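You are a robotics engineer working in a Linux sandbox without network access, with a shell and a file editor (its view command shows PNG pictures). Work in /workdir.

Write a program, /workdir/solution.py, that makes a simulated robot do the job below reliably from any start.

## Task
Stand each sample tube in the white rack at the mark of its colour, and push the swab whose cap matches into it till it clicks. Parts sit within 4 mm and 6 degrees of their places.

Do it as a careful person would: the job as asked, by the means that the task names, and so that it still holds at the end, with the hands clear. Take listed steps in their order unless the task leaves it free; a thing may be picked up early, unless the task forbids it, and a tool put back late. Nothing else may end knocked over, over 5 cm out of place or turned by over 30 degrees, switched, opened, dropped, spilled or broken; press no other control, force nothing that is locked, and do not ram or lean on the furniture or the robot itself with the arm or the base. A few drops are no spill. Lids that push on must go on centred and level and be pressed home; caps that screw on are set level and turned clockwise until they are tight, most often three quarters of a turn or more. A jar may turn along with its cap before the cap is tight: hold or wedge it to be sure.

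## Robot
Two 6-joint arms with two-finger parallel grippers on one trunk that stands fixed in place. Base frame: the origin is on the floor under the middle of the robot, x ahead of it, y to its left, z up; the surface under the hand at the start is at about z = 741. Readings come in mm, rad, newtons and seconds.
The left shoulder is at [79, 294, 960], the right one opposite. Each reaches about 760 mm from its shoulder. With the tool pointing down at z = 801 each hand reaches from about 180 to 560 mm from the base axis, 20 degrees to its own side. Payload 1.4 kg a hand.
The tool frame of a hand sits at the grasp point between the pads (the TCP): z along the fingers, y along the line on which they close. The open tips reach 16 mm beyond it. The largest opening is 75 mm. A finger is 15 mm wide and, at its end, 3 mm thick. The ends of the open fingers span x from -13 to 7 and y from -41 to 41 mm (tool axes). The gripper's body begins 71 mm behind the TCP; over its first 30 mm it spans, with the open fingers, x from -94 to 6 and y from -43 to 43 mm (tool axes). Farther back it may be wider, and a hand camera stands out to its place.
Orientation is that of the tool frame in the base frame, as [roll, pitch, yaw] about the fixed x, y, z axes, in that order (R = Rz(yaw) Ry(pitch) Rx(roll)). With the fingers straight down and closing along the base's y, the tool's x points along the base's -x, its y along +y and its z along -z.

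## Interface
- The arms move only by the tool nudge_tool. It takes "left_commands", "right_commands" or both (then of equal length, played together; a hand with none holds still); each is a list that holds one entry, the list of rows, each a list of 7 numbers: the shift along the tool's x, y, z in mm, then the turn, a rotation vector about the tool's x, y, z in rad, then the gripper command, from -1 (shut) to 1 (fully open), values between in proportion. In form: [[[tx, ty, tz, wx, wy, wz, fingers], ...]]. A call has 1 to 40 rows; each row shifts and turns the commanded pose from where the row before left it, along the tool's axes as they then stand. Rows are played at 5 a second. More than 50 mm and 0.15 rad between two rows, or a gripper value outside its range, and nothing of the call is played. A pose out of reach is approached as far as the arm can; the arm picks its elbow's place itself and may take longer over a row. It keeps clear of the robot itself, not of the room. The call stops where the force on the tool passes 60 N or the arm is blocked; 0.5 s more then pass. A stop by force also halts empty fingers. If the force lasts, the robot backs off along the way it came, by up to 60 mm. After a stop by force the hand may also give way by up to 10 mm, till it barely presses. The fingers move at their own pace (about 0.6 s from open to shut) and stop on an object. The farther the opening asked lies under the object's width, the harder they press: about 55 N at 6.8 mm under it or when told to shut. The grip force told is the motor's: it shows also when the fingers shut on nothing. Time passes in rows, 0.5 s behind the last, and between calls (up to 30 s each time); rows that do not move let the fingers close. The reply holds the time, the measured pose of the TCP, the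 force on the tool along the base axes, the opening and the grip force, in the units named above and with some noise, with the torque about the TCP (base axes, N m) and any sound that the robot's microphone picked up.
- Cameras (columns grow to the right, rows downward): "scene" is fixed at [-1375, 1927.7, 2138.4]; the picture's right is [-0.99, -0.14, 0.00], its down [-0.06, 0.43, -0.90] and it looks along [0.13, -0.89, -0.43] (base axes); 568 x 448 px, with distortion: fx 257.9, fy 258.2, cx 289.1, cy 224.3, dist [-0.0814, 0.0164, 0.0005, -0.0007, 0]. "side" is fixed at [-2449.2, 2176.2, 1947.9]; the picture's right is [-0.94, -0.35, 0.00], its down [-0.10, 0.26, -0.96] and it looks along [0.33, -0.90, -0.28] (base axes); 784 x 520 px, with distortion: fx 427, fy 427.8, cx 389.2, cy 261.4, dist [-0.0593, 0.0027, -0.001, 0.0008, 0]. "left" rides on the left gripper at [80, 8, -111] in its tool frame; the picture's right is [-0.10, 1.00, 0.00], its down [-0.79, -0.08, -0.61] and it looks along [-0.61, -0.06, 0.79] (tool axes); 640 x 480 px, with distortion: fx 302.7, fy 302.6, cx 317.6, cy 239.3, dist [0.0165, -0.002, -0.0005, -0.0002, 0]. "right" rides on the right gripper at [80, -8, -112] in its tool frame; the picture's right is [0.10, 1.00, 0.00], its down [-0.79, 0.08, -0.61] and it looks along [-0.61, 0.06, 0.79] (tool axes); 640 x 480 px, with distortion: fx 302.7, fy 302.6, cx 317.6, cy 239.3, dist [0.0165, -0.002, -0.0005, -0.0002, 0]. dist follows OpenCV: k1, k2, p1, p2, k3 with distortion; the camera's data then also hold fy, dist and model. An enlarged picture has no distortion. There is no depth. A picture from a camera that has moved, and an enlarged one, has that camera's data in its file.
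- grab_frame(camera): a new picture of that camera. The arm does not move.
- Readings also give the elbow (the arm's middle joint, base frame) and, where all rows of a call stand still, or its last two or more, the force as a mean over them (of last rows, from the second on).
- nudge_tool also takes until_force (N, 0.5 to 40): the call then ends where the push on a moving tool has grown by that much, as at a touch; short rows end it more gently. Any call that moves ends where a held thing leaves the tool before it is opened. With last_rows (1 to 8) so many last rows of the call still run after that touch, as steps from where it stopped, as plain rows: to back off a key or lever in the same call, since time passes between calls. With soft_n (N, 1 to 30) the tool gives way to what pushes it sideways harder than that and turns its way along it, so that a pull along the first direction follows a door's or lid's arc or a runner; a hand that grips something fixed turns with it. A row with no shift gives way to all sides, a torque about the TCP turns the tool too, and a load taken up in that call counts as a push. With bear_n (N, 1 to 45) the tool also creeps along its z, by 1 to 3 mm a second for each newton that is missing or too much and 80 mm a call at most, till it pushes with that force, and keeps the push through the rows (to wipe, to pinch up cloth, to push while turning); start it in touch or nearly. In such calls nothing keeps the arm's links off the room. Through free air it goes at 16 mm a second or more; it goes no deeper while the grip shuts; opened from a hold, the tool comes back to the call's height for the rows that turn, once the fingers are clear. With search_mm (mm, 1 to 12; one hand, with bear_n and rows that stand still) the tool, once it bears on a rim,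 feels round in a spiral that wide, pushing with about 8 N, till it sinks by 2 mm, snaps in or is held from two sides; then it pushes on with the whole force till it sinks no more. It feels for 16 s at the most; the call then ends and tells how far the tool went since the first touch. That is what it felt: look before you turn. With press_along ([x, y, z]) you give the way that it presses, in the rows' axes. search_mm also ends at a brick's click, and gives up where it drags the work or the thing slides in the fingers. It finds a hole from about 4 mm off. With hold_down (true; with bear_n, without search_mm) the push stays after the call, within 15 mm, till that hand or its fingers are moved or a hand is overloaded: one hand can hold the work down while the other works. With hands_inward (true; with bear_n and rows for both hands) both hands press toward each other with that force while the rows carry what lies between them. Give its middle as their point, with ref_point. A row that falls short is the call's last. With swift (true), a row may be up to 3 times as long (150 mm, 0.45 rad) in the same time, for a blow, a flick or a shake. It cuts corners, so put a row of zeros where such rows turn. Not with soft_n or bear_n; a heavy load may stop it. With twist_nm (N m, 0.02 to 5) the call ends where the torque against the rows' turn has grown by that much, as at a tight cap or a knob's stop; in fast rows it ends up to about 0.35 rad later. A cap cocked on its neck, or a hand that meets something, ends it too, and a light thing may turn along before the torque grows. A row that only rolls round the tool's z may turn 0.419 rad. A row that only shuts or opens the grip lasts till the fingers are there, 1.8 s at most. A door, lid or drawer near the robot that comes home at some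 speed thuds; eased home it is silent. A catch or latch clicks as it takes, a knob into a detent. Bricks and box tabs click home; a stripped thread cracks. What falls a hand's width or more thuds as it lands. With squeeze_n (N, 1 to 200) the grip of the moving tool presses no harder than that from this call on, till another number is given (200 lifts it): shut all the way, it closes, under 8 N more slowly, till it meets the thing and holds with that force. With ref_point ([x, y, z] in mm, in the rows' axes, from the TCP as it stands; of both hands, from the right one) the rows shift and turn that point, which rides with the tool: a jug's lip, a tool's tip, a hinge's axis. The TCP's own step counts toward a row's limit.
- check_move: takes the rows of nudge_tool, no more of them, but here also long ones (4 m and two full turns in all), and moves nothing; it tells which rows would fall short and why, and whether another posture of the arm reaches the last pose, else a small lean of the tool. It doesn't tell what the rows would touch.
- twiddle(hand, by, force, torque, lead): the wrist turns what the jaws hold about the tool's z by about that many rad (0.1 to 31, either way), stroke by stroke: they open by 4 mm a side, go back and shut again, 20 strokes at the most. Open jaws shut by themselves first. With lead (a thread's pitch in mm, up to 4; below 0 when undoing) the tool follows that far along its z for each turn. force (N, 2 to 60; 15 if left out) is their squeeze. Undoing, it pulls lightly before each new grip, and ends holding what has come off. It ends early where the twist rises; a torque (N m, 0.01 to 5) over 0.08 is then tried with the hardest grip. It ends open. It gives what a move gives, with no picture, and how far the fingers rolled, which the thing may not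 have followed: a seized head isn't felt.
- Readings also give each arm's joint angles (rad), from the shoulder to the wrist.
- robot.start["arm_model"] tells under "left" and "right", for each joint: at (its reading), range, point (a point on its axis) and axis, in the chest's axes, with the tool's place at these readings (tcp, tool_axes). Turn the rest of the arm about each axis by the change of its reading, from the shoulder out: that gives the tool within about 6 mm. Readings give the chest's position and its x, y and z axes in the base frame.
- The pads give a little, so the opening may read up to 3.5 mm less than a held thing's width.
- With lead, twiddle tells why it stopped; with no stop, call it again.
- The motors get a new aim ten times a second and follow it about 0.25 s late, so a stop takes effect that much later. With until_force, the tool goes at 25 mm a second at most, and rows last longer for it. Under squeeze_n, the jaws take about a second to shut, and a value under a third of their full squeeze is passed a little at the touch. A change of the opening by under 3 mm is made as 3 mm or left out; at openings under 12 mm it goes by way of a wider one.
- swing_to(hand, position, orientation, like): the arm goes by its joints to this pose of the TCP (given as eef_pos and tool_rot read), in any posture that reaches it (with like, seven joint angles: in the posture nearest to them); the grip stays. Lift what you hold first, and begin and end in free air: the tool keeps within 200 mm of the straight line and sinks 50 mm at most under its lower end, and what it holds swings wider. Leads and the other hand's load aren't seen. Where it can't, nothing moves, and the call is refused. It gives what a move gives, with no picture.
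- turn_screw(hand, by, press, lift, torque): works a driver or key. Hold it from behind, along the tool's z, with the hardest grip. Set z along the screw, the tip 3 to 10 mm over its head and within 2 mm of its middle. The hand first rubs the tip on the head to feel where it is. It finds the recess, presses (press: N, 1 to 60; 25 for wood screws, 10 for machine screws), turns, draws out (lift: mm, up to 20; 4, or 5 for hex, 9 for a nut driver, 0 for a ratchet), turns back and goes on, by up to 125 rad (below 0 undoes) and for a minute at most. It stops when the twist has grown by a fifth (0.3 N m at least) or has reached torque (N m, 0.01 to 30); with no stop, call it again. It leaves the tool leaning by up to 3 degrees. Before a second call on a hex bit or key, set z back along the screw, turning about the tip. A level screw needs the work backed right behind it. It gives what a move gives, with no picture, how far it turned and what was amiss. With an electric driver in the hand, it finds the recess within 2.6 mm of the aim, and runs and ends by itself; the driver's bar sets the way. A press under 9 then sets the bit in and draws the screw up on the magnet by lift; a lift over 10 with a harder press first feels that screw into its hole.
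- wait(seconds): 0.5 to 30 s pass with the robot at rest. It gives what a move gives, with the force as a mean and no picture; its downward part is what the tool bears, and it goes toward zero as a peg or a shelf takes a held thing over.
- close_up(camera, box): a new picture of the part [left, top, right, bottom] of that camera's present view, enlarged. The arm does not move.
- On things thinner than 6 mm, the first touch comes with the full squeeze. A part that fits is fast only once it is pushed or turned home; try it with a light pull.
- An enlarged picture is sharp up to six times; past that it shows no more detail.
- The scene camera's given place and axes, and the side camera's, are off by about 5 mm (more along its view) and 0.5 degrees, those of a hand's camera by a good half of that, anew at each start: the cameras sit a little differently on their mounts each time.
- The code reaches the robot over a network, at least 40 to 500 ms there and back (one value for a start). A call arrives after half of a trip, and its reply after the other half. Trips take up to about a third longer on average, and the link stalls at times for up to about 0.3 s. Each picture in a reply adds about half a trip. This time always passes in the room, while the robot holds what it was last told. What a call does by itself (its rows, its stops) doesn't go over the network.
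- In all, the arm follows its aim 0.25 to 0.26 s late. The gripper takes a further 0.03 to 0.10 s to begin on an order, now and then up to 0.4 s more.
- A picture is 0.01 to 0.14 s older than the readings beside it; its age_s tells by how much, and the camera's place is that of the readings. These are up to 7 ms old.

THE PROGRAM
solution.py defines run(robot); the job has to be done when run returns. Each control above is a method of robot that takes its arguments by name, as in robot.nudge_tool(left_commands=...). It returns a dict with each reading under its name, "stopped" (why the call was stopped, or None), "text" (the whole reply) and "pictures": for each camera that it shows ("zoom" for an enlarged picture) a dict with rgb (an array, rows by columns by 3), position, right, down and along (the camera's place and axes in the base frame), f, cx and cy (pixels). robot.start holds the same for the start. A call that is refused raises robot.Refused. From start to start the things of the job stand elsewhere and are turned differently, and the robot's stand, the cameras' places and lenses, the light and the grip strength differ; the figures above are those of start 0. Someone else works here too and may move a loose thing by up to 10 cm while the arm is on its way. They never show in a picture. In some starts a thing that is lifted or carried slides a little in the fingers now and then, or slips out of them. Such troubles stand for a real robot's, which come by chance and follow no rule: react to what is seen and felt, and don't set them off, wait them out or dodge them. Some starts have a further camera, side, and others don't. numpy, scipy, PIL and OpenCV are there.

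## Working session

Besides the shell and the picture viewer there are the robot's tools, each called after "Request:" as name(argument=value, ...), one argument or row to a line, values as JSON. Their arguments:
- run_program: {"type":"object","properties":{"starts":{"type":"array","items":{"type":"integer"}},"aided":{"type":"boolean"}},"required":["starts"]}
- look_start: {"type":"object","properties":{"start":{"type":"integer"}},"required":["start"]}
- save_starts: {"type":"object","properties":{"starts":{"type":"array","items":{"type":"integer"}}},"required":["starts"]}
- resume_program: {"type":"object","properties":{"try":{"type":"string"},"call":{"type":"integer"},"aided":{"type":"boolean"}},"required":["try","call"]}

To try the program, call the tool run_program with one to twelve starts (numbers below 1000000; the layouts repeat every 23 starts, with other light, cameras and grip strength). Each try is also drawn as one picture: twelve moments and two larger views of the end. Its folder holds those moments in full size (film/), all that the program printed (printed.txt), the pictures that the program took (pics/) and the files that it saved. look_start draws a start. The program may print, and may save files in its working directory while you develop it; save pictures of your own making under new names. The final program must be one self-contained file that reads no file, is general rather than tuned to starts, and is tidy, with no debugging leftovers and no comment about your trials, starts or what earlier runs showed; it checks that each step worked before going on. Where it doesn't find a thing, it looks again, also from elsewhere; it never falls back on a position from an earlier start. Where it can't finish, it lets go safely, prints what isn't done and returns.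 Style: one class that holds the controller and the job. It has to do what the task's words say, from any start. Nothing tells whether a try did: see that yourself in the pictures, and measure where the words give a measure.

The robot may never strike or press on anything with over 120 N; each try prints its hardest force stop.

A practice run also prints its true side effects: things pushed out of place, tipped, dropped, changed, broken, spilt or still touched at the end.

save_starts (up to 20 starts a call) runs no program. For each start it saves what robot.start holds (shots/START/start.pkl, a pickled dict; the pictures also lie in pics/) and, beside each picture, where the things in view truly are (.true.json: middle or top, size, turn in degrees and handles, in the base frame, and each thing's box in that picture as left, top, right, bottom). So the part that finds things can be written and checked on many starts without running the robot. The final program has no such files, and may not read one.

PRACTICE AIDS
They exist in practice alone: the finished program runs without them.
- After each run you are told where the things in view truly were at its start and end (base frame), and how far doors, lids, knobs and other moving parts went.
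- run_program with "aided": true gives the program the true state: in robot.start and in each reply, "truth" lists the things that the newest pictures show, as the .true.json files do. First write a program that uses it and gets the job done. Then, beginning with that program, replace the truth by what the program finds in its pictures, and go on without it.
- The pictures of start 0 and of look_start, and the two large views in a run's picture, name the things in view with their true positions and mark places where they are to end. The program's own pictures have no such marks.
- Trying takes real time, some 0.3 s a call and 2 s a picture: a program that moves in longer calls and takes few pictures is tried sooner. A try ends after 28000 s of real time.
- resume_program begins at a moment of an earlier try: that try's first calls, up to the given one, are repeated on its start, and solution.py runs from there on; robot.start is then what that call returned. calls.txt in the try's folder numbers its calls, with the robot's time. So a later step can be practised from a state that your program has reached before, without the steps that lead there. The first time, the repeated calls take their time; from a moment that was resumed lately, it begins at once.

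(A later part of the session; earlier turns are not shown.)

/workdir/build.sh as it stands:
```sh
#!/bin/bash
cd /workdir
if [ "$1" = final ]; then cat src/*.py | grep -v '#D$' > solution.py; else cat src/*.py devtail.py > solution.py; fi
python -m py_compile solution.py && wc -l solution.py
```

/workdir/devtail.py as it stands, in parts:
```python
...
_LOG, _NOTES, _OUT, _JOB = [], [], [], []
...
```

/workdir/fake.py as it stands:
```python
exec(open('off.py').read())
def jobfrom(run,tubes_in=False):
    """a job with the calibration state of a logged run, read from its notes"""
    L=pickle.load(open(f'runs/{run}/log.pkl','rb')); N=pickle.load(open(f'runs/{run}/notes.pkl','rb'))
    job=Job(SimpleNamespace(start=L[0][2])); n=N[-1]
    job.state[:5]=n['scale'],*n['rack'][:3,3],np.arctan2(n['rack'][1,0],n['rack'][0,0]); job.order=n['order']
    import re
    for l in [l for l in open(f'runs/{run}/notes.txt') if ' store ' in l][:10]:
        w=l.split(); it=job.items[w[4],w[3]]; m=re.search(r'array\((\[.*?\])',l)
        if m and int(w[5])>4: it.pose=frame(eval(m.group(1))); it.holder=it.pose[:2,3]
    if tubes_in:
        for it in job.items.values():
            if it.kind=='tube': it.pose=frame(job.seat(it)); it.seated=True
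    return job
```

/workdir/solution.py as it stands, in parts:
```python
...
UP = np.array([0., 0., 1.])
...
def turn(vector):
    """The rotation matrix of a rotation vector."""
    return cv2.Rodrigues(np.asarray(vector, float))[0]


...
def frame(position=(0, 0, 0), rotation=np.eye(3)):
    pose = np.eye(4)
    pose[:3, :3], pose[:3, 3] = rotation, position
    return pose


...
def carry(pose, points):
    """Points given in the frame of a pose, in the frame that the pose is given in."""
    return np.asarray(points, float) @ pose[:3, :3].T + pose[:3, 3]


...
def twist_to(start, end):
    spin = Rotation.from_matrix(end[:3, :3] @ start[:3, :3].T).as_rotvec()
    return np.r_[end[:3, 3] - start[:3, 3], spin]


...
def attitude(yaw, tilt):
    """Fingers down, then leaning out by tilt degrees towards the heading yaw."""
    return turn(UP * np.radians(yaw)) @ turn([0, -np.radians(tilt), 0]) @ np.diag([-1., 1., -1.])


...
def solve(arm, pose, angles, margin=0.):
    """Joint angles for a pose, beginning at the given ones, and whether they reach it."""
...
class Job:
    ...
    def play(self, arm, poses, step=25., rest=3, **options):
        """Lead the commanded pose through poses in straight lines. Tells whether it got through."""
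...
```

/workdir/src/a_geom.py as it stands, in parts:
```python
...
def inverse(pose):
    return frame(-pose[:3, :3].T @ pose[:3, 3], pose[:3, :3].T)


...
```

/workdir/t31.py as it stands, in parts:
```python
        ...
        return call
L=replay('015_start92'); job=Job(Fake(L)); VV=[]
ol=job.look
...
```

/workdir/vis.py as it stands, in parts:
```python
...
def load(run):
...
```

```bash
cd /workdir && cat > drops.py <<'E'
import sys,glob,re
for d in sorted(sum((glob.glob(f'runs/{a}*') for a in sys.argv[1:]),[])):
    T=open(d+'/notes.txt').read().split('\n'); cur=None; out=[]
    def flush():
        if cur: print(d[5:],cur,'|',' '.join(out[:int(26)]),'...' if len(out)>26 else '')
    def vec(l): return [[float(x) for x in m.replace(',',' ').split()] for m in re.findall(r'\[([-\d\., ]+)\]',l)]
    last=None
    for l in T:
        w=l.split()
        if len(w)<4: continue
        c=w[0][1:]
        if w[2] in('DROP','LOST') and cur!=w[3]+' '+w[4]: flush(); cur=w[3]+' '+w[4]; out=[]
        if not cur: continue
        if w[2]=='DROP': out.append(f'{c}:drop'+str([round(x) for x in vec(l)[0]]).replace(' ',''))
        if w[2]=='store' and cur in l and 'array' in l: v=vec(l); last=f'@{w[5]}'+(str([round(x) for x in v[0]])+str([round(x,1) for x in v[1]])).replace(' ','')
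        if w[2] in('PICK','PRESS') and cur not in l: flush(); cur=None; continue
        if w[2] in('PICK','TROUBLE','LOST') and last: out.append(last); last=None
        if w[2]=='PICK': out.append(f'{c}:'+('V' if 'array' in l else 'D')+w[5][0]+(l[l.rindex(' (',0,len(l)):].replace('np.float64','').replace(' ','') if l.endswith(')') else w[6]))
        if w[2]=='TROUBLE': out.append(f'{c}:!'+w[3]+(w[4] if w[3] in('no','not','at') else ''))
        if w[2]=='LOST': out.append('L')
    flush()
E
python drops.py 017
```

```text
017_start72 blue tube | 37:drop[540,-88,876] 38:!finish L @32[484,63,751][1.0,-0.2,0.1] 44:Vl(105,45,0,13,(12.1)) 49:!elsewhere 49:Vl(120,30,345,13,(7.1)) 52:!elsewhere 52:Vl(105,45,0,13,(7.5)) 68:Dr(53,13,15,13,(5.2)) 78:!atgrasp 79:Dr(58,13,0,13,(14.9)) 
017_start72 green tube | 194:drop[412,189,944] 196:!finish L @32[419,180,832][-0.0,-0.0,1.0] 204:Dl43 
017_start72 purple swab | 338:drop[616,-204,972] 338:!finish L @22[617,-221,847][0.0,-0.0,1.0] 344:Dr31 
017_start72 yellow swab | 393:drop[401,-82,942] 393:!finish L @38[416,-43,746][-0.5,0.9,-0.0] 399:Vr(-90,8,180,13,(16.5)) 416:Dr(53,8,0,13,(6.0)) 430:!atgrasp 431:Dr(58,8,0,13,(8.9)) 
017_start74 purple tube | 107:drop[464,-92,881] 108:!finish L @35[608,-161,755][-0.1,-1.0,0.1] 116:!noplan @21[619,-160,748][-0.1,-1.0,0.0] 122:!noplan @21[623,-158,741][-0.0,-1.0,-0.1] 131:!noplan @16[623,-157,741][-0.0,-1.0,-0.0] 140:!noplan @17[621,-158,743][-0.0,-1.0,-0.0] 152:!noplan @15[619,-158,745][-0.1,-1.0,-0.0] 164:!noplan @15[624,-157,740][0.1,-1.0,-0.1] 186:!noplan @15[623,-159,740][-0.0,-1.0,-0.0] 208:!noplan @13[623,-160,741][-0.1,-1.0,-0.0] 230:!noplan @12[623,-161,740][-0.1,-1.0,-0.0] 255:!noplan @21[595,-168,755][-0.1,-1.0,0.0] 280:!noplan 
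017_start74 green tube | 318:drop[460,5,880] 319:!finish L @38[759,310,740][-0.1,1.0,0.1] 328:!noplan @21[752,306,743][0.0,1.0,0.0] 334:!noplan @21[753,305,742][0.0,1.0,0.0] 343:!noplan @16[736,306,753][-0.1,1.0,0.1] 355:Dl(63,13,315,7,(51.0)) 358:!elsewhere 358:!noplan @41[728,306,757][-0.3,0.9,0.2] 376:Dl(53,13,300,13,(24.9)) 379:!elsewhere 379:!noplan @15[752,306,745][-0.1,1.0,0.1] 397:!noplan @46[725,306,759][-0.3,0.9,0.2] 422:Dl(42,13,300,13,(31.4)) 425:!elsewhere 425:!noplan @42[721,306,761][-0.3,0.9,0.2] 443:Dl(42,13,315,13,(66.4)) 446:!elsewhere 
017_start74 blue swab | 460:drop[320,-150,982] 460:!finish L @29[316,-164,855][0.0,-0.0,1.0] 466:Dr25 
017_start74 yellow swab | 544:drop[418,8,968] 544:!finish L @17[495,-224,742][1.0,-0.1,-0.1] 558:Vr(90,8,345,13,(7.4)) 578:!atgrasp 579:Vr(105,8,345,13,(10.0)) 581:!elsewhere 581:!noplan @18[494,-236,741][1.0,0.0,-0.3] 587:!noplan @15[494,-238,741][1.0,0.0,-0.3] 602:!noplan @13[678,124,853][-0.7,0.2,0.7] 628:!noplan 
017_start77 purple tube | 92:drop[526,-60,884] 92:!finish L @5[584,84,835][0.0,0.0,1.0] 108:Dr49 
017_start77 red tube | 144:drop[582,208,938] 144:!finish L @29[588,226,831][-0.0,-0.0,1.0] 150:Dl31 
017_start77 blue swab | 206:drop[468,-83,934] 206:!finish L @46[439,69,750][0.3,-0.9,-0.1] 212:Dr(58,8,15,7,(5.5)) 223:!atgrasp 224:Vl(90,8,0,13,(18.4)) 245:Dl(53,8,0,13,(67.0)) 
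017_start77 purple swab | 378:drop[468,-78,936] 378:!finish L @49[457,89,750][0.2,-1.0,-0.1] 384:Vl(90,8,0,13,(15.2)) 402:Dl(53,8,0,13,(66.0)) 437:!plug 
017_start78 yellow tube | 38:drop[398,164,864] 38:!finish L 
017_start78 purple tube | 172:drop[409,39,862] 173:!finish L @38[270,41,739][1.0,0.3,-0.0] 182:Dl(63,13,0,13,(6.3)) 
017_start78 blue swab | 231:drop[368,61,936] 231:!finish L @15[353,146,736][0.6,-0.7,-0.3] 242:Vr(-105,8,195,13,(17.9)) 272:Dr(53,8,345,13,(92.3)) 291:!atgrasp 292:Dr(53,8,345,7,(93.7)) 310:!atgrasp 311:Dr(53,8,345,13,(92.1)) 329:!atgrasp 330:Dr(53,8,345,13,(92.1)) 348:!atgrasp 349:Dr(53,8,345,7,(93.9)) 367:!atgrasp 368:Dr(53,8,345,7,(93.9)) 386:!atgrasp 387:Dr(53,8,345,7,(93.9)) 405:!atgrasp 406:Dr(53,8,345,7,(93.9)) 424:!atgrasp 425:Dr(53,8,345,7,(93.9)) 443:!atgrasp 444:Dr(53,8,345,7,(93.9)) 462:!atgrasp 
017_start78 green swab | 506:drop[398,-75,954] 506:!finish L @15[400,-90,840][-0.0,0.0,1.0] 514:Dl25 
017_start80 yellow tube | 39:drop[423,19,872] 40:!finish L @11[615,15,825][0.9,0.4,0.1] 60:Vr(105,77,0,13,(8.8)) 63:!elsewhere 63:!noplan @21[615,-178,791][-0.9,-0.1,0.5] 95:!noplan @26[642,-179,777][-0.9,-0.1,0.5] 120:!noplan @19[698,-173,747][0.9,0.1,-0.4] 145:!noplan @15[570,2,795][-0.6,-0.6,0.5] 157:!noplan @12[609,-179,795][-0.9,-0.1,0.5] 183:!noplan 
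017_start80 purple tube | 256:drop[422,-104,872] @4[611,-178,791][-0.9,-0.1,0.4] 256:!finish L @13[421,45,829][0.0,0.0,1.0] 264:Dr25 267:!notthere @21[389,19,850][-0.6,0.6,0.6] 275:Dr(31,13,0,13,(57.7)) 280:!notthere @14[434,-16,830][0.0,0.0,1.0] 296:Dr25 299:!notthere @20[394,-8,852][-0.2,-0.8,0.6] 305:Dr(31,13,45,13,(42.4)) 308:!elsewhere 308:Dr25 
017_start80 blue swab | 393:drop[384,-64,938] 393:!finish L @16[602,-48,827][-0.5,-0.3,0.8] 405:!noplan @13[624,-233,795][-0.9,-0.0,0.5] 427:Dr(42,8,285,13,(7.5)) 430:!elsewhere 430:Vr(60,8,30,13,(-4.0)) 434:!notthere @15[422,-206,756][0.9,0.4,0.2] 457:Vr(90,8,0,13,(-4.7)) 462:!notthere @14[426,-219,748][1.0,-0.1,-0.1] 488:!noplan @17[413,-196,760][0.5,0.8,0.3] 522:!noplan @8[426,-225,745][1.0,-0.2,-0.2] 553:!noplan 
017_start80 green swab | 643:drop[384,-18,940] @5[423,-211,751][0.7,0.7,0.2] 643:!finish L @28[363,-63,748][0.1,1.0,-0.1] 657:Vr(105,8,0,13,(6.8)) 667:!atgrasp 668:!noplan @13[364,-66,745][0.1,1.0,-0.1] 685:Vl(-90,8,180,13,(4.7)) 704:Dl(53,8,0,13,(89.3)) 723:!atgrasp 724:Dl(53,8,0,13,(91.4)) 741:!atgrasp 742:Dl(53,8,0,13,(91.3)) 760:!atgrasp 761:Dl(53,8,0,7,(92.4)) 780:!atgrasp 781:Dl(53,8,0,13,(91.1)) 799:!atgrasp 800:Dl(53,8,0,13,(90.8)) 818:!atgrasp 819:Dl(53,8,0,7,(92.7)) 836:!atgrasp 837:Dl(53,8,0,13,(91.2)) 856:!atgrasp 
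017_start92 yellow tube | 40:drop[437,102,885] 40:!finish L @31[430,133,868][-0.0,0.0,1.0] 46:Dl25 
017_start92 red tube | 122:drop[433,279,951] 122:!finish L @55[299,157,743][-0.9,0.3,-0.0] 134:Dr(53,13,0,13,(82.1)) 155:!atgrasp 156:Dr(53,13,0,13,(86.0)) 173:!atgrasp 174:Dr(53,13,0,13,(86.3)) 205:!finish 210:!finish 214:!finish 218:!finish 222:!finish 226:!finish 230:!finish 233:!finish 236:!finish 
017_start92 green swab | 320:drop[397,40,948] 320:!finish L @23[373,-18,746][-0.2,1.0,-0.0] 328:Dr(58,8,345,7,(4.4)) 
```

```bash
cd /workdir && cat > seg.sh <<'E'
#!/bin/bash
awk -v a=$2 -v b=$3 '{n=substr($1,2)+0} n>=a && n<=b' /workdir/runs/$1/notes.txt | grep -v -E "${4:-NOTHING}" | cut -c1-${5:-170}
E
chmod +x seg.sh; ./seg.sh 017_start78 272 291; cat t22.py; python t22.py 017_start78 275 290
```

```text
[272 468s] PICK blue swab right 53 False 0 (53, 8, 345, 13, np.float64(92.3))
[274 470s] reply ['right hand out of reach, approached as far as the arm can: row 32 (row 32: the arm would meet the other arm; short by 4.0 mm and 0.087 rad)'] None
[276 478s] sight blue swab 56 1.0 [ 0.43  2.37 -1.23] [270.55 121.41 741.24] [-48.42  30.6 ]
[276 478s] settle 0 [ 10.49  13.78 -93.64] [-11.55  -5.54  18.49]
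[277 478s] reply ['right hand out of reach, approached as far as the arm can: row 1 (row 1: the arm would meet the other arm; short by 10.0 mm and 0.052 rad)'] None
[277 479s] settle 1 [ 10.49  13.78 -93.64] [-11.55  -5.54  18.49]
[278 479s] reply ['right hand out of reach, approached as far as the arm can: row 1 (row 1: the arm would meet the other arm; short by 10.0 mm and 0.052 rad)'] None
[278 480s] settle 2 [ 10.49  13.78 -93.64] [-11.55  -5.54  18.49]
[279 480s] reply ['right hand out of reach, approached as far as the arm can: row 1 (row 1: the arm would meet the other arm; short by 10.0 mm and 0.052 rad)'] None
[279 480s] settle 3 [ 10.49  13.78 -93.64] [-11.55  -5.54  18.49]
[280 480s] reply ['right hand out of reach, approached as far as the arm can: row 1 (row 1: the arm would meet the other arm; short by 9.0 mm and 0.052 rad)'] None
[280 481s] settle 4 [ 10.49  13.78 -93.64] [-11.55  -5.54  18.49]
[281 481s] reply ['right hand out of reach, approached as far as the arm can: row 1 (row 1: the arm would meet the other arm; short by 11.0 mm and 0.052 rad)'] None
[281 482s] settle 5 [ 10.49  13.78 -93.64] [-11.55  -5.54  18.49]
[282 482s] reply ['right hand out of reach, approached as far as the arm can: row 1 (row 1: the arm would meet the other arm; short by 9.0 mm and 0.052 rad)'] None
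[283 483s] sight blue swab 56 1.0 [ 0.04  0.03 -0.35] [270.59 121.44 740.89] [-48.41  30.59]
[283 483s] settle 0 [  19.15   12.05 -104.79] [-11.69  -5.67  18.47]
[284 483s] reply ['right hand out of reach, approached as far as the arm can: row 1 (row 1: the arm would meet the other arm; short by 10.0 mm and 0.035 rad)'] None
[284 484s] settle 1 [  19.15   12.05 -104.79] [-11.69  -5.67  18.47]
[285 484s] reply ['right hand out of reach, approached as far as the arm can: row 1 (row 1: the arm would meet the other arm; short by 8.0 mm and 0.035 rad)'] None
[285 485s] settle 2 [  18.23   12.08 -104.98] [-11.75  -5.58  18.46]
[286 485s] reply ["right hand out of reach, approached as far as the arm can: row 2 (row 2: the arm would meet the robot's body; short by 9.0 mm and 0.035 rad)"] None
[286 486s] settle 3 [  12.51   10.13 -102.43] [-10.96  -5.    16.85]
[287 486s] reply ["right hand out of reach, approached as far as the arm can: row 1 (row 1: the arm would meet the robot's body; short by 10.0 mm and 0.035 rad)"] None
[287 486s] settle 4 [  12.4    10.03 -102.43] [-10.96  -5.    16.85]
[288 486s] reply ["right hand out of reach, approached as far as the arm can: row 1 (row 1: the arm would meet the robot's body; short by 10.0 mm and 0.035 rad)"] None
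[288 487s] settle 5 [  12.4    10.03 -102.43] [-10.96  -5.    16.85]
[289 487s] reply ["right hand out of reach, approached as far as the arm can: row 1 (row 1: the arm would meet the robot's body; short by 9.0 mm and 0.035 rad)"] None
[290 488s] reply ["right hand out of reach, approached as far as the arm can: row 1 (row 1: the arm would meet the robot's body; short by 4.0 mm and 0.0 rad)"] None
[291 489s] sight blue swab 56 1.0 [ 0.01 -0.01  0.15] [270.6  121.43 741.04] [-48.36  30.67]
[291 489s] TROUBLE at grasp blue swab True [-24.22  -7.05 115.69]
exec(open('off.py').read())
class R: pass
run=sys.argv[1]; a,b=int(sys.argv[2]),int(sys.argv[3])
L=pickle.load(open(f'runs/{run}/log.pkl','rb'))
r=R(); r.start=L[0][2]; job=Job(r); prev={}
for i,(n,kw,o) in enumerate(L):
    if n!='nudge_tool':
        if a<=i<=b: print(i,n)
        continue
    job.reply=o
    for arm in job.arms:
        if arm.name+'_commands' in kw and a<=i<=b:
            cmd=prev[arm.name][0]; rows=kw[arm.name+'_commands'][0]
            for row in rows: cmd=cmd@frame(row[:3],turn(row[3:6]))
            q=prev[arm.name][1]; q0=solve(arm,prev[arm.name][0],q)[0]
            print(i,len(rows),'cmd',(twist_to(prev[arm.name][0],cmd)*[1,1,1,57,57,57]).round(1),'got',(twist_to(prev[arm.name][0],job.reading(arm))*[1,1,1,57,57,57]).round(1),'dqc',(1000*(solve(arm,cmd,q)[0]-q0)).round().astype(int),'dq',(1000*(job.angles(arm)-q)).round().astype(int),o[arm.name+'_ft_force'])
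        prev[arm.name]=job.reading(arm),job.angles(arm)
275 4 cmd [0. 0. 0. 0. 0. 0.] got [ 0.2  0.3  0.  -0.  -0.   0.1] dqc [0 0 0 0 0 0] dq [ 0  0  0 -1  0 -3] [0.5, 2.7, 0.3]
276 close_up
277 13 cmd [ 11.6  26.4 -90.8 -12.1  -5.   18.1] got [0. 0. 0. 0. 0. 0.] dqc [  36  221   33 -253  145 -335] dq [0 0 0 0 0 0] [-0.2, 4.6, 0.1]
278 13 cmd [ 14.7  41.1 -84.7 -12.1  -5.   18.1] got [0. 0. 0. 0. 0. 0.] dqc [  32  294 -144 -153  145 -339] dq [0 0 0 0 0 0] [0.6, 4.7, 0.3]
279 13 cmd [ 22.6  52.4 -76.3 -12.1  -5.   18.1] got [0. 0. 0. 0. 0. 0.] dqc [  20  366 -325  -55  146 -356] dq [0 0 0 0 0 0] [0.3, 4.5, 0.0]
280 13 cmd [ 34.1  58.6 -66.9 -12.1  -5.   18.1] got [0. 0. 0. 0. 0. 0.] dqc [  -1  422 -478   24  148 -383] dq [0 0 0 0 0 0] [0.7, 4.6, -0.7]
281 13 cmd [ 47.5  58.9 -57.9 -12.1  -5.   18.1] got [0. 0. 0. 0. 0. 0.] dqc [ -26  421 -512   37  150 -417] dq [0 0 0 0 0 0] [-0.2, 4.1, 0.7]
282 13 cmd [ 60.7  53.1 -50.6 -12.1  -5.   18.1] got [0. 0. 0. 0. 0. 0.] dqc [ -53  346 -389  -34  151 -451] dq [0 0 0 0 0 0] [-0.6, 3.7, 0.9]
283 close_up
284 15 cmd [ 75.5  49.1 -58.1 -12.1  -4.9  18.3] got [0. 0. 0. 0. 0. 0.] dqc [ -82  324 -315 -112  150 -493] dq [0 0 0 0 0 0] [-0.1, 4.1, -0.9]
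285 15 cmd [ 84.3  35.4 -55.9 -12.1  -4.9  18.3] got [ 0.9  0.   0.2  0.  -0.1 -0. ] dqc [-105  222 -119 -226  150 -523] dq [-1  2 -4  1  2 -2] [-0.1, -5.9, -0.7]
286 15 cmd [ 89.   19.1 -56.7 -12.1  -5.   18.3] got [ 5.6  2.1 -2.5 -0.8 -0.6  1.6] dqc [-121  134   62 -335  151 -546] dq [ -6   7   5 -19  13 -35] [-0.8, -6.7, 1.9]
287 14 cmd [ 87.6   1.7 -55.4 -11.1  -4.9  16.7] got [0.1 0.1 0.  0.  0.  0. ] dqc [-131   56  208 -417  139 -531] dq [ 0  0 -1  0  0 -2] [-1.5, -7.3, 1.9]
288 14 cmd [ 81.1 -11.6 -63.5 -11.1  -4.9  16.7] got [0. 0. 0. 0. 0. 0.] dqc [-126   14  327 -489  140 -523] dq [0 0 0 0 0 0] [-1.7, -7.2, 1.3]
289 14 cmd [ 70.4 -20.6 -73.2 -11.1  -4.9  16.7] got [0. 0. 0. 0. 0. 0.] dqc [-108   -3  406 -536  140 -500] dq [0 0 0 0 0 0] [-0.5, -7.2, 1.1]
290 27 cmd [ 68.3 -22.3 -90.5   0.    0.    0. ] got [0. 0. 0. 0. 0. 0.] dqc [-149   68  244 -412    8 -179] dq [0 0 0 0 0 0] [-0.4, -7.2, 0.9]
```

```bash
cd /workdir && grep -h -o -E "out of reach.*" runs/01[2-7]*/notes.txt | sed -E 's/[0-9.]+/N/g' | sort | uniq -c | sort -rn | cut -c1-250 | head; grep -c "out of reach" runs/01[2-7]*/notes.txt | grep -v ':0'; grep -l check_move runs/*/calls.txt; grep -h -o -E "stopped in row.*" runs/01[2-7]*/notes.txt | sed -E 's/[0-9.]+/N/g; s/left|right//' | sort | uniq -c | sort -rn | cut -c1-250 | head; ./seg.sh 017_start92 134 215 "settle" | cut -c1-190 | awk '{k=$3 $4 $5 $6 $7} k!=p; {p=k}'
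```

```text
    209 out of reach, approached as far as the arm can: row N (row N: the arm would meet the robot's body; short by N mm and N rad)"] None
    103 out of reach, approached as far as the arm can: row N (row N: the arm would meet the other arm; short by N mm and N rad)'] None
     28 out of reach, approached as far as the arm can: row N (row N: joint N at its end (N is at the shoulder); short by N mm and N rad)'] None
      7 out of reach, approached as far as the arm can: row N (row N: the arm would meet the robot's body; short by N mm and N rad)", 'the right wrist leant on something, up to N N'] None
runs/017_start74/notes.txt:14
runs/017_start78/notes.txt:162
runs/017_start80/notes.txt:121
runs/017_start92/notes.txt:50
    182 stopped in row N ( hand): the force on the tool changed by as much as was asked; the commanded pose now lies on the row's line, as far along as the tool got"] None
     10 stopped in row N ( hand): the force on the tool passed its limit at N N (the readings are from after the stop); the commanded pose is now the measured one'] None
      2 stopped in row N ( hand): the held thing left the tool; the commanded pose is now the measured one'] None
[134 289s] store red tube 55 (array([299.36, 157.24, 743.43]), array([-0.95,  0.3 , -0.01])) 3
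[134 289s] PICK red tube right 53 False 0 (53, 13, 0, 13, np.float64(82.1))
[138 297s] reply ["right hand out of reach, approached as far as the arm can: row 38 (row 38: the arm would meet the robot's body; short by 18.0 mm and 0.0 rad)"] None
[140 307s] sight red tube 58 0.94 [-3.84  0.11  3.85] [295.53 157.36 747.28] [-54.86  16.52]
[141 307s] reply ["right hand out of reach, approached as far as the arm can: row 1 (row 1: the arm would meet the robot's body; short by 10.0 mm and 0.0 rad)"] None
[147 315s] sight red tube 62 1.0 [-0.23  0.69  0.61] [295.29 158.04 747.89] [-54.91  16.36]
[148 315s] reply ["right hand out of reach, approached as far as the arm can: row 1 (row 1: the arm would meet the robot's body; short by 9.0 mm and 0.0 rad)"] None
[155 324s] sight red tube 62 1.0 [-0.02  0.08  0.35] [295.28 158.12 748.25] [-54.9  16.4]
[155 324s] TROUBLE at grasp red tube True [-10.74   8.42  74.83]
[156 324s] reply ["right hand out of reach, approached as far as the arm can: row 1 (row 1: the arm would meet the robot's body; short by 10.0 mm and 0.0 rad)"] None
[156 326s] PICK red tube right 53 False 0 (53, 13, 0, 13, np.float64(86.0))
[157 326s] reply ['right hand out of reach, approached as far as the arm can: row 3 (row 3: joint 4 at its end (1 is at the shoulder); short by 13.0 mm and 0.017 rad)'] N
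[158 327s] sight red tube 62 1.0 [-0.53  0.22  0.78] [294.75 158.34 749.03] [-54.81  16.66]
[159 327s] reply ["right hand out of reach, approached as far as the arm can: row 7 (row 7: the arm would meet the robot's body; short by 9.0 mm and 0.0 rad)"] None
[165 336s] sight red tube 61 0.98 [-0.58 -0.28 -0.31] [294.17 158.06 748.71] [-54.86  16.49]
[166 336s] reply ["right hand out of reach, approached as far as the arm can: row 1 (row 1: the arm would meet the robot's body; short by 9.0 mm and 0.0 rad)"] None
[173 346s] sight red tube 61 0.98 [ 0.15 -0.08  0.07] [294.32 157.98 748.78] [-54.84  16.57]
[173 346s] TROUBLE at grasp red tube True [-10.43   6.64  72.01]
[174 346s] reply ["right hand out of reach, approached as far as the arm can: row 1 (row 1: the arm would meet the robot's body; short by 10.0 mm and 0.0 rad)"] None
[174 348s] PICK red tube right 53 False 0 (53, 13, 0, 13, np.float64(86.3))
[175 348s] reply ['right hand out of reach, approached as far as the arm can: row 3 (row 3: joint 4 at its end (1 is at the shoulder); short by 12.0 mm and 0.017 rad)'] N
[176 349s] sight red tube 62 1.0 [0.06 0.47 0.89] [294.38 158.45 749.67] [-54.77  16.76]
[177 349s] reply ["right hand out of reach, approached as far as the arm can: row 3 (row 3: the arm would meet the robot's body; short by 7.0 mm and 0.0 rad)"] None
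[183 360s] sight red tube 59 0.95 [-2.01  0.23 -1.23] [292.37 158.68 748.44] [-54.76  16.82]
[184 360s] reply ["right hand out of reach, approached as far as the arm can: row 3 (row 3: the arm would meet the robot's body; short by 5.0 mm and 0.0 rad)", 'the right
[190 370s] reply ['the right wrist leant on something, up to 4 N'] None
[191 373s] sight red tube 58 0.94 [-0.09  0.31 -0.78] [292.27 158.99 747.66] [-54.77  16.8 ]
[192 373s] reply ["right hand out of reach, approached as far as the arm can: row 3 (row 3: the arm would meet the robot's body; short by 7.0 mm and 0.0 rad)"] None
[198 383s] reply ['the right wrist leant on something, up to 7 N'] None
[199 386s] reply ["right hand out of reach, approached as far as the arm can: row 3 (row 3: the arm would meet the robot's body; short by 9.0 mm and 0.0 rad)", 'the right
[200 388s] grip red tube 48 0.92 1 [-16.     0.13   5.86] lean [53.58  0.41] w 16.0
[201 388s] reply ["right hand out of reach, approached as far as the arm can: row 1 (row 1: the arm would meet the robot's body; short by 24.0 mm and 0.017 rad)", 'the ri
[202 389s] reply ['the right wrist leant on something, up to 6 N'] None
[205 404s] grip red tube 16 0.38 89 [-21.06  -1.77  -7.38] lean [27.12 -2.57] w 15.8
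[205 404s] TROUBLE finish red tube True
[206 404s] grip red tube 14 0.3 89 [-20.87   0.61   0.4 ] lean [44.32  0.2 ] w 15.8
[210 415s] TROUBLE finish red tube True
[211 415s] grip red tube 13 0.28 89 [-21.9    0.78   0.31] lean [47.47  0.79] w 15.8
[214 424s] grip red tube 16 0.33 89 [-19.58  -3.39  -5.17] lean [28.   -1.72] w 15.8
[214 424s] TROUBLE finish red tube True
[215 424s] grip red tube 15 0.28 89 [-16.4   -3.47   5.01] lean [49.47 -2.86] w 15.8
```

```bash
cd /workdir && cat > x2.py <<'E'
def run(robot):
    try:
        job=Job(robot); _JOB.append(job)
        L,R=job.arms; out=[]
        job.play(L,[frame([230,470,985],attitude(40,25))])
        job.play(R,[frame([380,-150,950],attitude(25,20))])
        rng=np.random.default_rng(0); first=set()
        while len(out)<260:
            pose=frame([rng.uniform(200,420),rng.uniform(-330,250),rng.uniform(750,900)],turn(UP*rng.uniform(0,6.3))@attitude(0,rng.uniform(0,60))@turn(UP*rng.uniform(0,6.3)))
            q,ok=solve(R,pose,R.zero,0.05)
            if not ok or np.hypot(*carry(pose,[-44,0,-200])[:2])>380: continue
            t=twist_to(R.command,pose); row=(t.reshape(2,3)@R.command[:3,:3]).ravel()
            r=robot.check_move(right_commands=[[[*map(float,row),0.]]])
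            out.append((pose,q,r['text']))
            k=('body' in r['text'],'short' in r['text'])
            if k not in first: first.add(k); print(r)
        _pickle.dump(out,open('probe.pkl','wb'))
        r=robot.nudge_tool(right_commands=[[[30.,10.,0,0,0,0,1.]]*12]); print(r['text'][-420:],r['stopped'],r['right_eef_pos'])
        r=robot.nudge_tool(right_commands=[[[0.,0,0,0,0,0,1.]]*3]); print(r['right_eef_pos'])
        r=robot.nudge_tool(right_commands=[[[-30.,0,0,0,0,0,1.]]+[[0.,0,0,0,0,0,1.]]*3]); print(r['right_eef_pos'])
    except Exception:
        print(_traceback.format_exc()[-600:])
E
cat src/*.py devtail.py x2.py > solution.py
```

```text
(no output)
```

Request:
run_program(
  starts=[0],
)

```text
start 0: the program ran to its end; ended at 67 s after 265 calls; force stops 0; side effects: none; picture: runs/018_start0/film.png
truly, at the start (base frame, mm): red banded tube middle [429.0, 282.0, 791.0], turned -128.0 degrees; yellow banded tube middle [329.0, 359.0, 791.0], turned -128.0 degrees; green banded tube middle [463.0, 256.0, 791.0], turned -128.0 degrees; blue banded tube middle [362.0, 334.0, 791.0], turned -128.0 degrees; purple banded tube middle [396.0, 308.0, 791.0], turned -128.0 degrees; red capped swab middle [362.0, -188.0, 800.0], turned -84.0 degrees; yellow capped swab middle [488.0, -176.0, 800.0], turned -84.0 degrees; green capped swab middle [404.0, -184.0, 800.0], turned -84.0 degrees; blue capped swab middle [320.0, -192.0, 800.0], turned -84.0 degrees; purple capped swab middle [446.0, -180.0, 800.0], turned -84.0 degrees; grey tube block middle [396.0, 308.0, 756.0], turned -128.0 degrees; sample swab leaflet middle [645.0, 119.0, 874.0], turned -85.0 degrees; swab stand middle [404.0, -184.0, 783.0], turned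 -84.0 degrees; teal swab middle [497.0, 455.0, 756.0], turned -5.0 degrees; teal swab middle [499.0, 480.0, 756.0], turned -5.0 degrees; oil stained swab middle [501.0, 506.0, 756.0], turned -5.0 degrees
truly, at the end (base frame, mm): red banded tube middle [429.0, 282.0, 791.0], turned -128.0 degrees; yellow banded tube middle [329.0, 359.0, 791.0], turned -128.0 degrees; green banded tube middle [463.0, 256.0, 791.0], turned -128.0 degrees; blue banded tube middle [362.0, 334.0, 791.0], turned -128.0 degrees; purple banded tube middle [396.0, 308.0, 791.0], turned -128.0 degrees; red capped swab middle [362.0, -188.0, 800.0], turned -84.0 degrees; yellow capped swab middle [488.0, -176.0, 800.0], turned -84.0 degrees; green capped swab middle [404.0, -184.0, 800.0], turned -84.0 degrees; blue capped swab middle [320.0, -192.0, 800.0], turned -84.0 degrees; purple capped swab middle [446.0, -180.0, 800.0], turned -84.0 degrees; swab stand middle [404.0, -184.0, 783.0], turned -84.0 degrees; label card middle [363.0, 558.0, 771.0], turned -95.0 degrees; label block middle [378.0, 557.0, 756.0], turned -95.0 degrees; grey tube block middle [396.0, 308.0, 756.0], turned -128.0 degrees; teal swab middle [497.0, 455.0, 756.0], turned -5.0 degrees; teal swab middle [499.0, 480.0, 756.0], turned -5.0 degrees
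{'stopped': None, 'text': 'every row is in reach', 'every row is in reach': '', 'pictures': {}}
{'stopped': None, 'text': "right hand would fall short: row 1 (row 1: the arm would meet the robot's body; short by 38.0 mm and 0.07 rad; no clear posture reaches the last pose from here; it does with the tool turned by [-0.105, 0.244, 0.052] rad about the base axes)", 'right hand would fall short': "row 1 (row 1: the arm would meet the robot's body; short by 38.0 mm and 0.07 rad; no clear posture reaches the last pose from here; it does with the tool turned by [-0.105, 0.244, 0.052] rad about the base axes)", 'pictures': {}}
ht_finger_force: 0.1
right_joint angles: [0.768, -0.401, 0.0, 2.501, 0.721, 1.67, 0.29]
right_elbow: [0.1, -358.0, 1203.0]
right hand out of reach, approached as far as the arm can: row 6 (row 6: the arm would meet the robot's body; short by 4.0 mm and 0.0 rad)
right joints allow a turn about the tool's z of: [1.92, 0.0]
chest position: [0.0, 0.0, 960.0]
chest axes: [[1.0, 0.0, 0.0], [0.0, 1.0, 0.0], [0.0, 0.0, 1.0]] None [203.0, -167.3, 889.7]
[202.7, -167.6, 889.8]
[228.8, -155.4, 898.8]
```

```bash
cd /workdir && ./build.sh && cat > t35.py <<'E'
exec(open('fake.py').read())
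import re,collections
D=pickle.load(open('runs/018_start0/probe.pkl','rb'))
print(collections.Counter(re.sub(r'[-\d.]+','N',t)[:75] for _,_,t in D))
job=jobfrom('015_start92'); R=job.arms[1]
print(carry(inverse(R.home),R.points))
D=[(p,q,'body' in t) for p,q,t in D if 'body' in t or 'every' in t]
y=np.array([b for _,_,b in D])
from scipy.optimize import differential_evolution
pts=np.array([carry(p,[[-44,0,-200],[-44,0,-150],[80,0,-111],[-44,0,-85]]) for p,_,_ in D])
def wrist(q):
    rotation, offset, points = np.eye(3), np.zeros(3), []
    for axis, point, angle in zip(R.axes, R.points, q - R.zero):
        points.append(rotation @ point + offset); rotation = rotation @ turn(axis * angle); offset = points[-1] - rotation @ point
    return points
W=np.array([wrist(q) for _,q,_ in D]); pts=np.concatenate([pts,W[:,3:5]],1)
def margin(v):
    d=np.hypot(np.maximum(pts[...,0]-v[0],0),np.maximum(abs(pts[...,1])-v[1],0))-v[2:]
    return d.min(1)
r=differential_evolution(lambda v:np.log1p(np.exp(np.clip(margin(v)*np.where(y,1,-1)/3,-30,30))).sum(),[(0,120),(0,200)]+[(0,260)]*6,seed=0,maxiter=300)
m=margin(r.x); print(r.x,r.fun,np.sort(m[y])[-8:],np.sort(m[~y])[:8])
E
python t35.py
```

```text
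1278 solution.py
Counter({'every row is in reach': 209, "right hand would fall short: row N (row N: the arm would meet the robot's b": 51})
[[ 212.25 -240.45   49.8 ]
 [ 197.39 -226.75    9.03]
 [ 138.73 -173.87 -242.87]
 [ -44.34   -0.44 -240.28]
 [ -72.64   27.11 -166.33]
 [ -43.98   -0.03 -130.98]]
[  0.   200.    87.02  79.44 116.79 217.46 172.37  51.93] 216.08554448259898 [12.02 20.06 21.98 24.71 43.26 49.46 49.48 52.19] [-60.39 -51.79 -38.5  -32.61 -23.61 -22.3  -10.98  -9.44]
```

```bash
cd /workdir && ./seg.sh 017_start74 544 581 "settle [1-4]" 150; ./seg.sh 017_start80 256 311 "settle" 150; grep -E "^ *(25[6-9]|26[0-9]|27[0-9]) " runs/017_start80/calls.txt | grep -v nudge | cut -c1-60; python show.py 017_start74 "[558,562,581]" "cols=3,k=0.7"
```

```text
[544 1086s] DROP yellow swab [417.5   8.2 968. ] 5 18
[544 1086s] TROUBLE finish yellow swab True
[544 1086s] LOST yellow swab 0.0
[552 1102s] store yellow swab 7 (array([ 495.74, -223.41,  742.44]), array([ 1.  , -0.02,  0.01])) 2
[555 1108s] store yellow swab 13 (array([ 499.25, -223.84,  741.89]), array([1.  , 0.02, 0.05])) 6
[558 1116s] store yellow swab 17 (array([ 494.79, -223.91,  742.18]), array([ 0.99, -0.1 , -0.05])) 4
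[558 1116s] PICK yellow swab right 90 (array([321.26,  15.38, 743.4 ]), array([-0.79,  0.61,  0.  ])) 0 (90, 8, 345, 13, np.float64(7.4))
[563 1129s] sight yellow swab 33 0.75 [-4.46  0.61 -0.19] [ 490.34 -223.31  741.99] [ 53.78 -10.34]
[563 1129s] settle 0 [  2.02  -5.87 -12.24] [ 0.9  13.93 -5.24]
[564 1129s] reply ['right hand out of reach, approached as far as the arm can: row 2 (row 2: joint 4 at its end (1 is at the shoulder); short by 2.0 m
[565 1131s] reply ['right hand out of reach, approached as far as the arm can: row 1 (row 1: joint 4 at its end (1 is at the shoulder); short by 3.0 m
[566 1132s] reply ['right hand out of reach, approached as far as the arm can: row 1 (row 1: joint 4 at its end (1 is at the shoulder); short by 2.0 m
[567 1133s] reply ['right hand out of reach, approached as far as the arm can: row 1 (row 1: joint 4 at its end (1 is at the shoulder); short by 3.0 m
[568 1134s] reply ['right hand out of reach, approached as far as the arm can: row 1 (row 1: joint 4 at its end (1 is at the shoulder); short by 2.0 m
[568 1134s] settle 5 [-4.78 -1.24 -0.45] [-0.08 10.61 -3.03]
[569 1134s] reply ['right hand out of reach, approached as far as the arm can: row 1 (row 1: joint 4 at its end (1 is at the shoulder); short by 3.0 m
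[570 1135s] sight yellow swab 33 0.75 [4.98 5.68 1.11] [ 495.32 -217.63  743.1 ] [53.78 -9.29]
[570 1135s] settle 0 [ -1.53   0.07 -12.73] [ 0.04 11.32 -1.97]
[571 1135s] reply ['right hand out of reach, approached as far as the arm can: row 1 (row 1: joint 4 at its end (1 is at the shoulder); short by 3.0 m
[572 1137s] reply ['right hand out of reach, approached as far as the arm can: row 1 (row 1: joint 4 at its end (1 is at the shoulder); short by 3.0 m
[573 1138s] reply ['right hand out of reach, approached as far as the arm can: row 1 (row 1: joint 4 at its end (1 is at the shoulder); short by 3.0 m
[574 1138s] reply ['right hand out of reach, approached as far as the arm can: row 1 (row 1: joint 4 at its end (1 is at the shoulder); short by 3.0 m
[575 1139s] reply ['right hand out of reach, approached as far as the arm can: row 1 (row 1: joint 4 at its end (1 is at the shoulder); short by 3.0 m
[575 1140s] settle 5 [ -0.19   1.24 -11.12] [-0.07 10.96 -1.36]
[576 1140s] reply ['right hand out of reach, approached as far as the arm can: row 1 (row 1: joint 4 at its end (1 is at the shoulder); short by 3.0 m
[577 1141s] reply ['right hand out of reach, approached as far as the arm can: row 2 (row 2: joint 4 at its end (1 is at the shoulder); short by 7.0 m
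[578 1142s] sight yellow swab 33 0.75 [0.06 0.52 0.4 ] [ 495.38 -217.11  743.5 ] [53.89 -9.13]
[578 1142s] TROUBLE at grasp yellow swab True [ 0.82  2.87 27.19]
[579 1144s] PICK yellow swab right 105 (array([356.6 ,  28.25, 743.4 ]), array([0.22, 0.98, 0.  ])) 0 (105, 8, 345, 13, np.float64(10.0))
[580 1144s] reply ['stopped in row 11 (right hand): the force on the tool passed its limit at 65 N (the readings are from after the stop); the command
[581 1148s] sight yellow swab 33 0.59 [-54.08 -20.49   4.77] [ 441.3  -237.6   748.27] [-56.96  -1.15]
[581 1148s] TROUBLE elsewhere yellow swab
[581 1148s] TROUBLE no plan yellow swab
[256 477s] DROP purple tube [ 421.5 -103.8  871.7] 9 22
[256 477s] TROUBLE finish purple tube True
[256 477s] LOST purple tube 0.0
[264 492s] store purple tube 29 (array([399.62,  10.49, 859.21]), array([-0.01, -0.01,  1.  ])) 6
[264 492s] store red tube 28 (array([387.99, 226.71, 827.66]), array([-0.01, -0.01,  1.  ])) 2
[264 492s] store yellow tube 0 False 0
[264 492s] store green tube 13 (array([427.7 , 233.54, 826.87]), array([-0., -0.,  1.])) 2
[264 492s] store purple tube 13 (array([420.54,  45.27, 829.26]), array([0.  , 0.01, 1.  ])) 2
[264 492s] PICK purple tube right 25 False 7 
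[267 499s] sight purple tube 7 0.15 [-10.24  -6.44   1.04] [410.3   38.83 830.3 ] [ 1.56 -1.89]
[267 499s] TROUBLE not there purple tube
[275 515s] store purple tube 21 (array([388.94,  19.43, 849.88]), array([-0.55,  0.55,  0.63])) 3
[275 515s] PICK purple tube right 31 False 0 (31, 13, 0, 13, np.float64(57.7))
[280 529s] sight purple tube 9 0.15 [-2.47  3.07  1.74] [386.47  22.5  851.63] [-33.13  33.38]
[280 529s] TROUBLE not there purple tube
[288 547s] store purple tube 15 (array([400.47,   8.95, 859.56]), array([-0.01,  0.01,  1.  ])) 3
[291 551s] store purple tube 0 False 0
[296 560s] store purple tube 20 (array([402.02,  11.71, 858.61]), array([-0.02, -0.01,  1.  ])) 4
[296 560s] store red tube 35 (array([387.62, 228.56, 829.06]), array([-0.02, -0.01,  1.  ])) 3
[296 560s] store yellow tube 0 False 0
[296 560s] store green tube 14 (array([427.19, 232.88, 828.48]), array([-0.01,  0.01,  1.  ])) 2
[296 560s] store purple tube 14 (array([433.55, -15.97, 830.32]), array([0.01, 0.  , 1.  ])) 3
[296 560s] PICK purple tube right 25 False 7 
[299 566s] sight purple tube 1 0.02 [-0.06  0.09  0.  ] [433.49 -15.89 830.32] [ 0. -0.]
[299 566s] TROUBLE not there purple tube
[305 574s] store purple tube 20 (array([394.37,  -7.96, 852.18]), array([-0.24, -0.77,  0.59])) 5
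[305 574s] PICK purple tube right 31 False 0 (31, 13, 45, 13, np.float64(42.4))
[308 583s] sight purple tube 40 0.85 [ 5.15 16.91  9.56] [399.52   8.95 861.74] [-0.21 -0.32]
[308 583s] TROUBLE elsewhere purple tube
[308 583s] PICK purple tube right 25 False 7 
[311 591s] sight purple tube 44 0.94 [-0.34 -0.08  0.18] [399.18   8.88 861.92] [-0.43 -0.03]
261 488.6 s grab_frame
264 492.3 s grab_frame
267 499.4 s close_up
272 510.4 s grab_frame
275 514.8 s grab_frameTraceback (most recent call last):
  File "/workdir/show.py", line 27, in <module>
    show(sys.argv[1],eval(sys.argv[2]),**kw)
    ~~~~^^^^^^^^^^^^^^^^^^^^^^^^^^^^^^^^^^^^
  File "/workdir/show.py", line 13, in show
    v=getview(L,call); im=cv2.resize(np.uint8(np.clip(v.image[:,:,::-1]*gain,0,255)),None,fx=k,fy=k,interpolation=cv2.INTER_CUBIC if k>=1 else cv2.INTER_AREA)
  File "/workdir/show.py", line 5, in getview
    c,pic=list(o['pictures'].items())[0]
          ~~~~~~~~~~~~~~~~~~~~~~~~~~~^^^
IndexError: list index out of range
```

```bash
cd /workdir && awk '$1>=393 && $1<=465 && !/nudge/' runs/017_start80/calls.txt | cut -c1-30 | tr '\n' ';'; python show.py 017_start80 "[399,457,462]" "cols=3,k=0.7" || python show.py 017_start80 "[405,457,462]" "cols=3,k=0.7"
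```

```text
396 738.9 s grab_frame;399 742.9 s grab_frame;402 747.3 s grab_frame;405 754.2 s grab_frame;408 761.6 s grab_frame;411 765.5 s grab_frame;414 770.1 s grab_frame;419 781.9 s grab_frame;424 791.0 s grab_frame;427 796.5 s grab_frame;430 809.3 s close_up;434 823.0 s close_up;437 831.7 s grab_frame;440 835.5 s grab_frame;443 840.4 s grab_frame;446 846.8 s grab_frame;449 853.6 s grab_frame;452 857.8 s grab_frame;457 871.5 s grab_frame;462 883.7 s close_up;465 887.9 s grab_frame;
```

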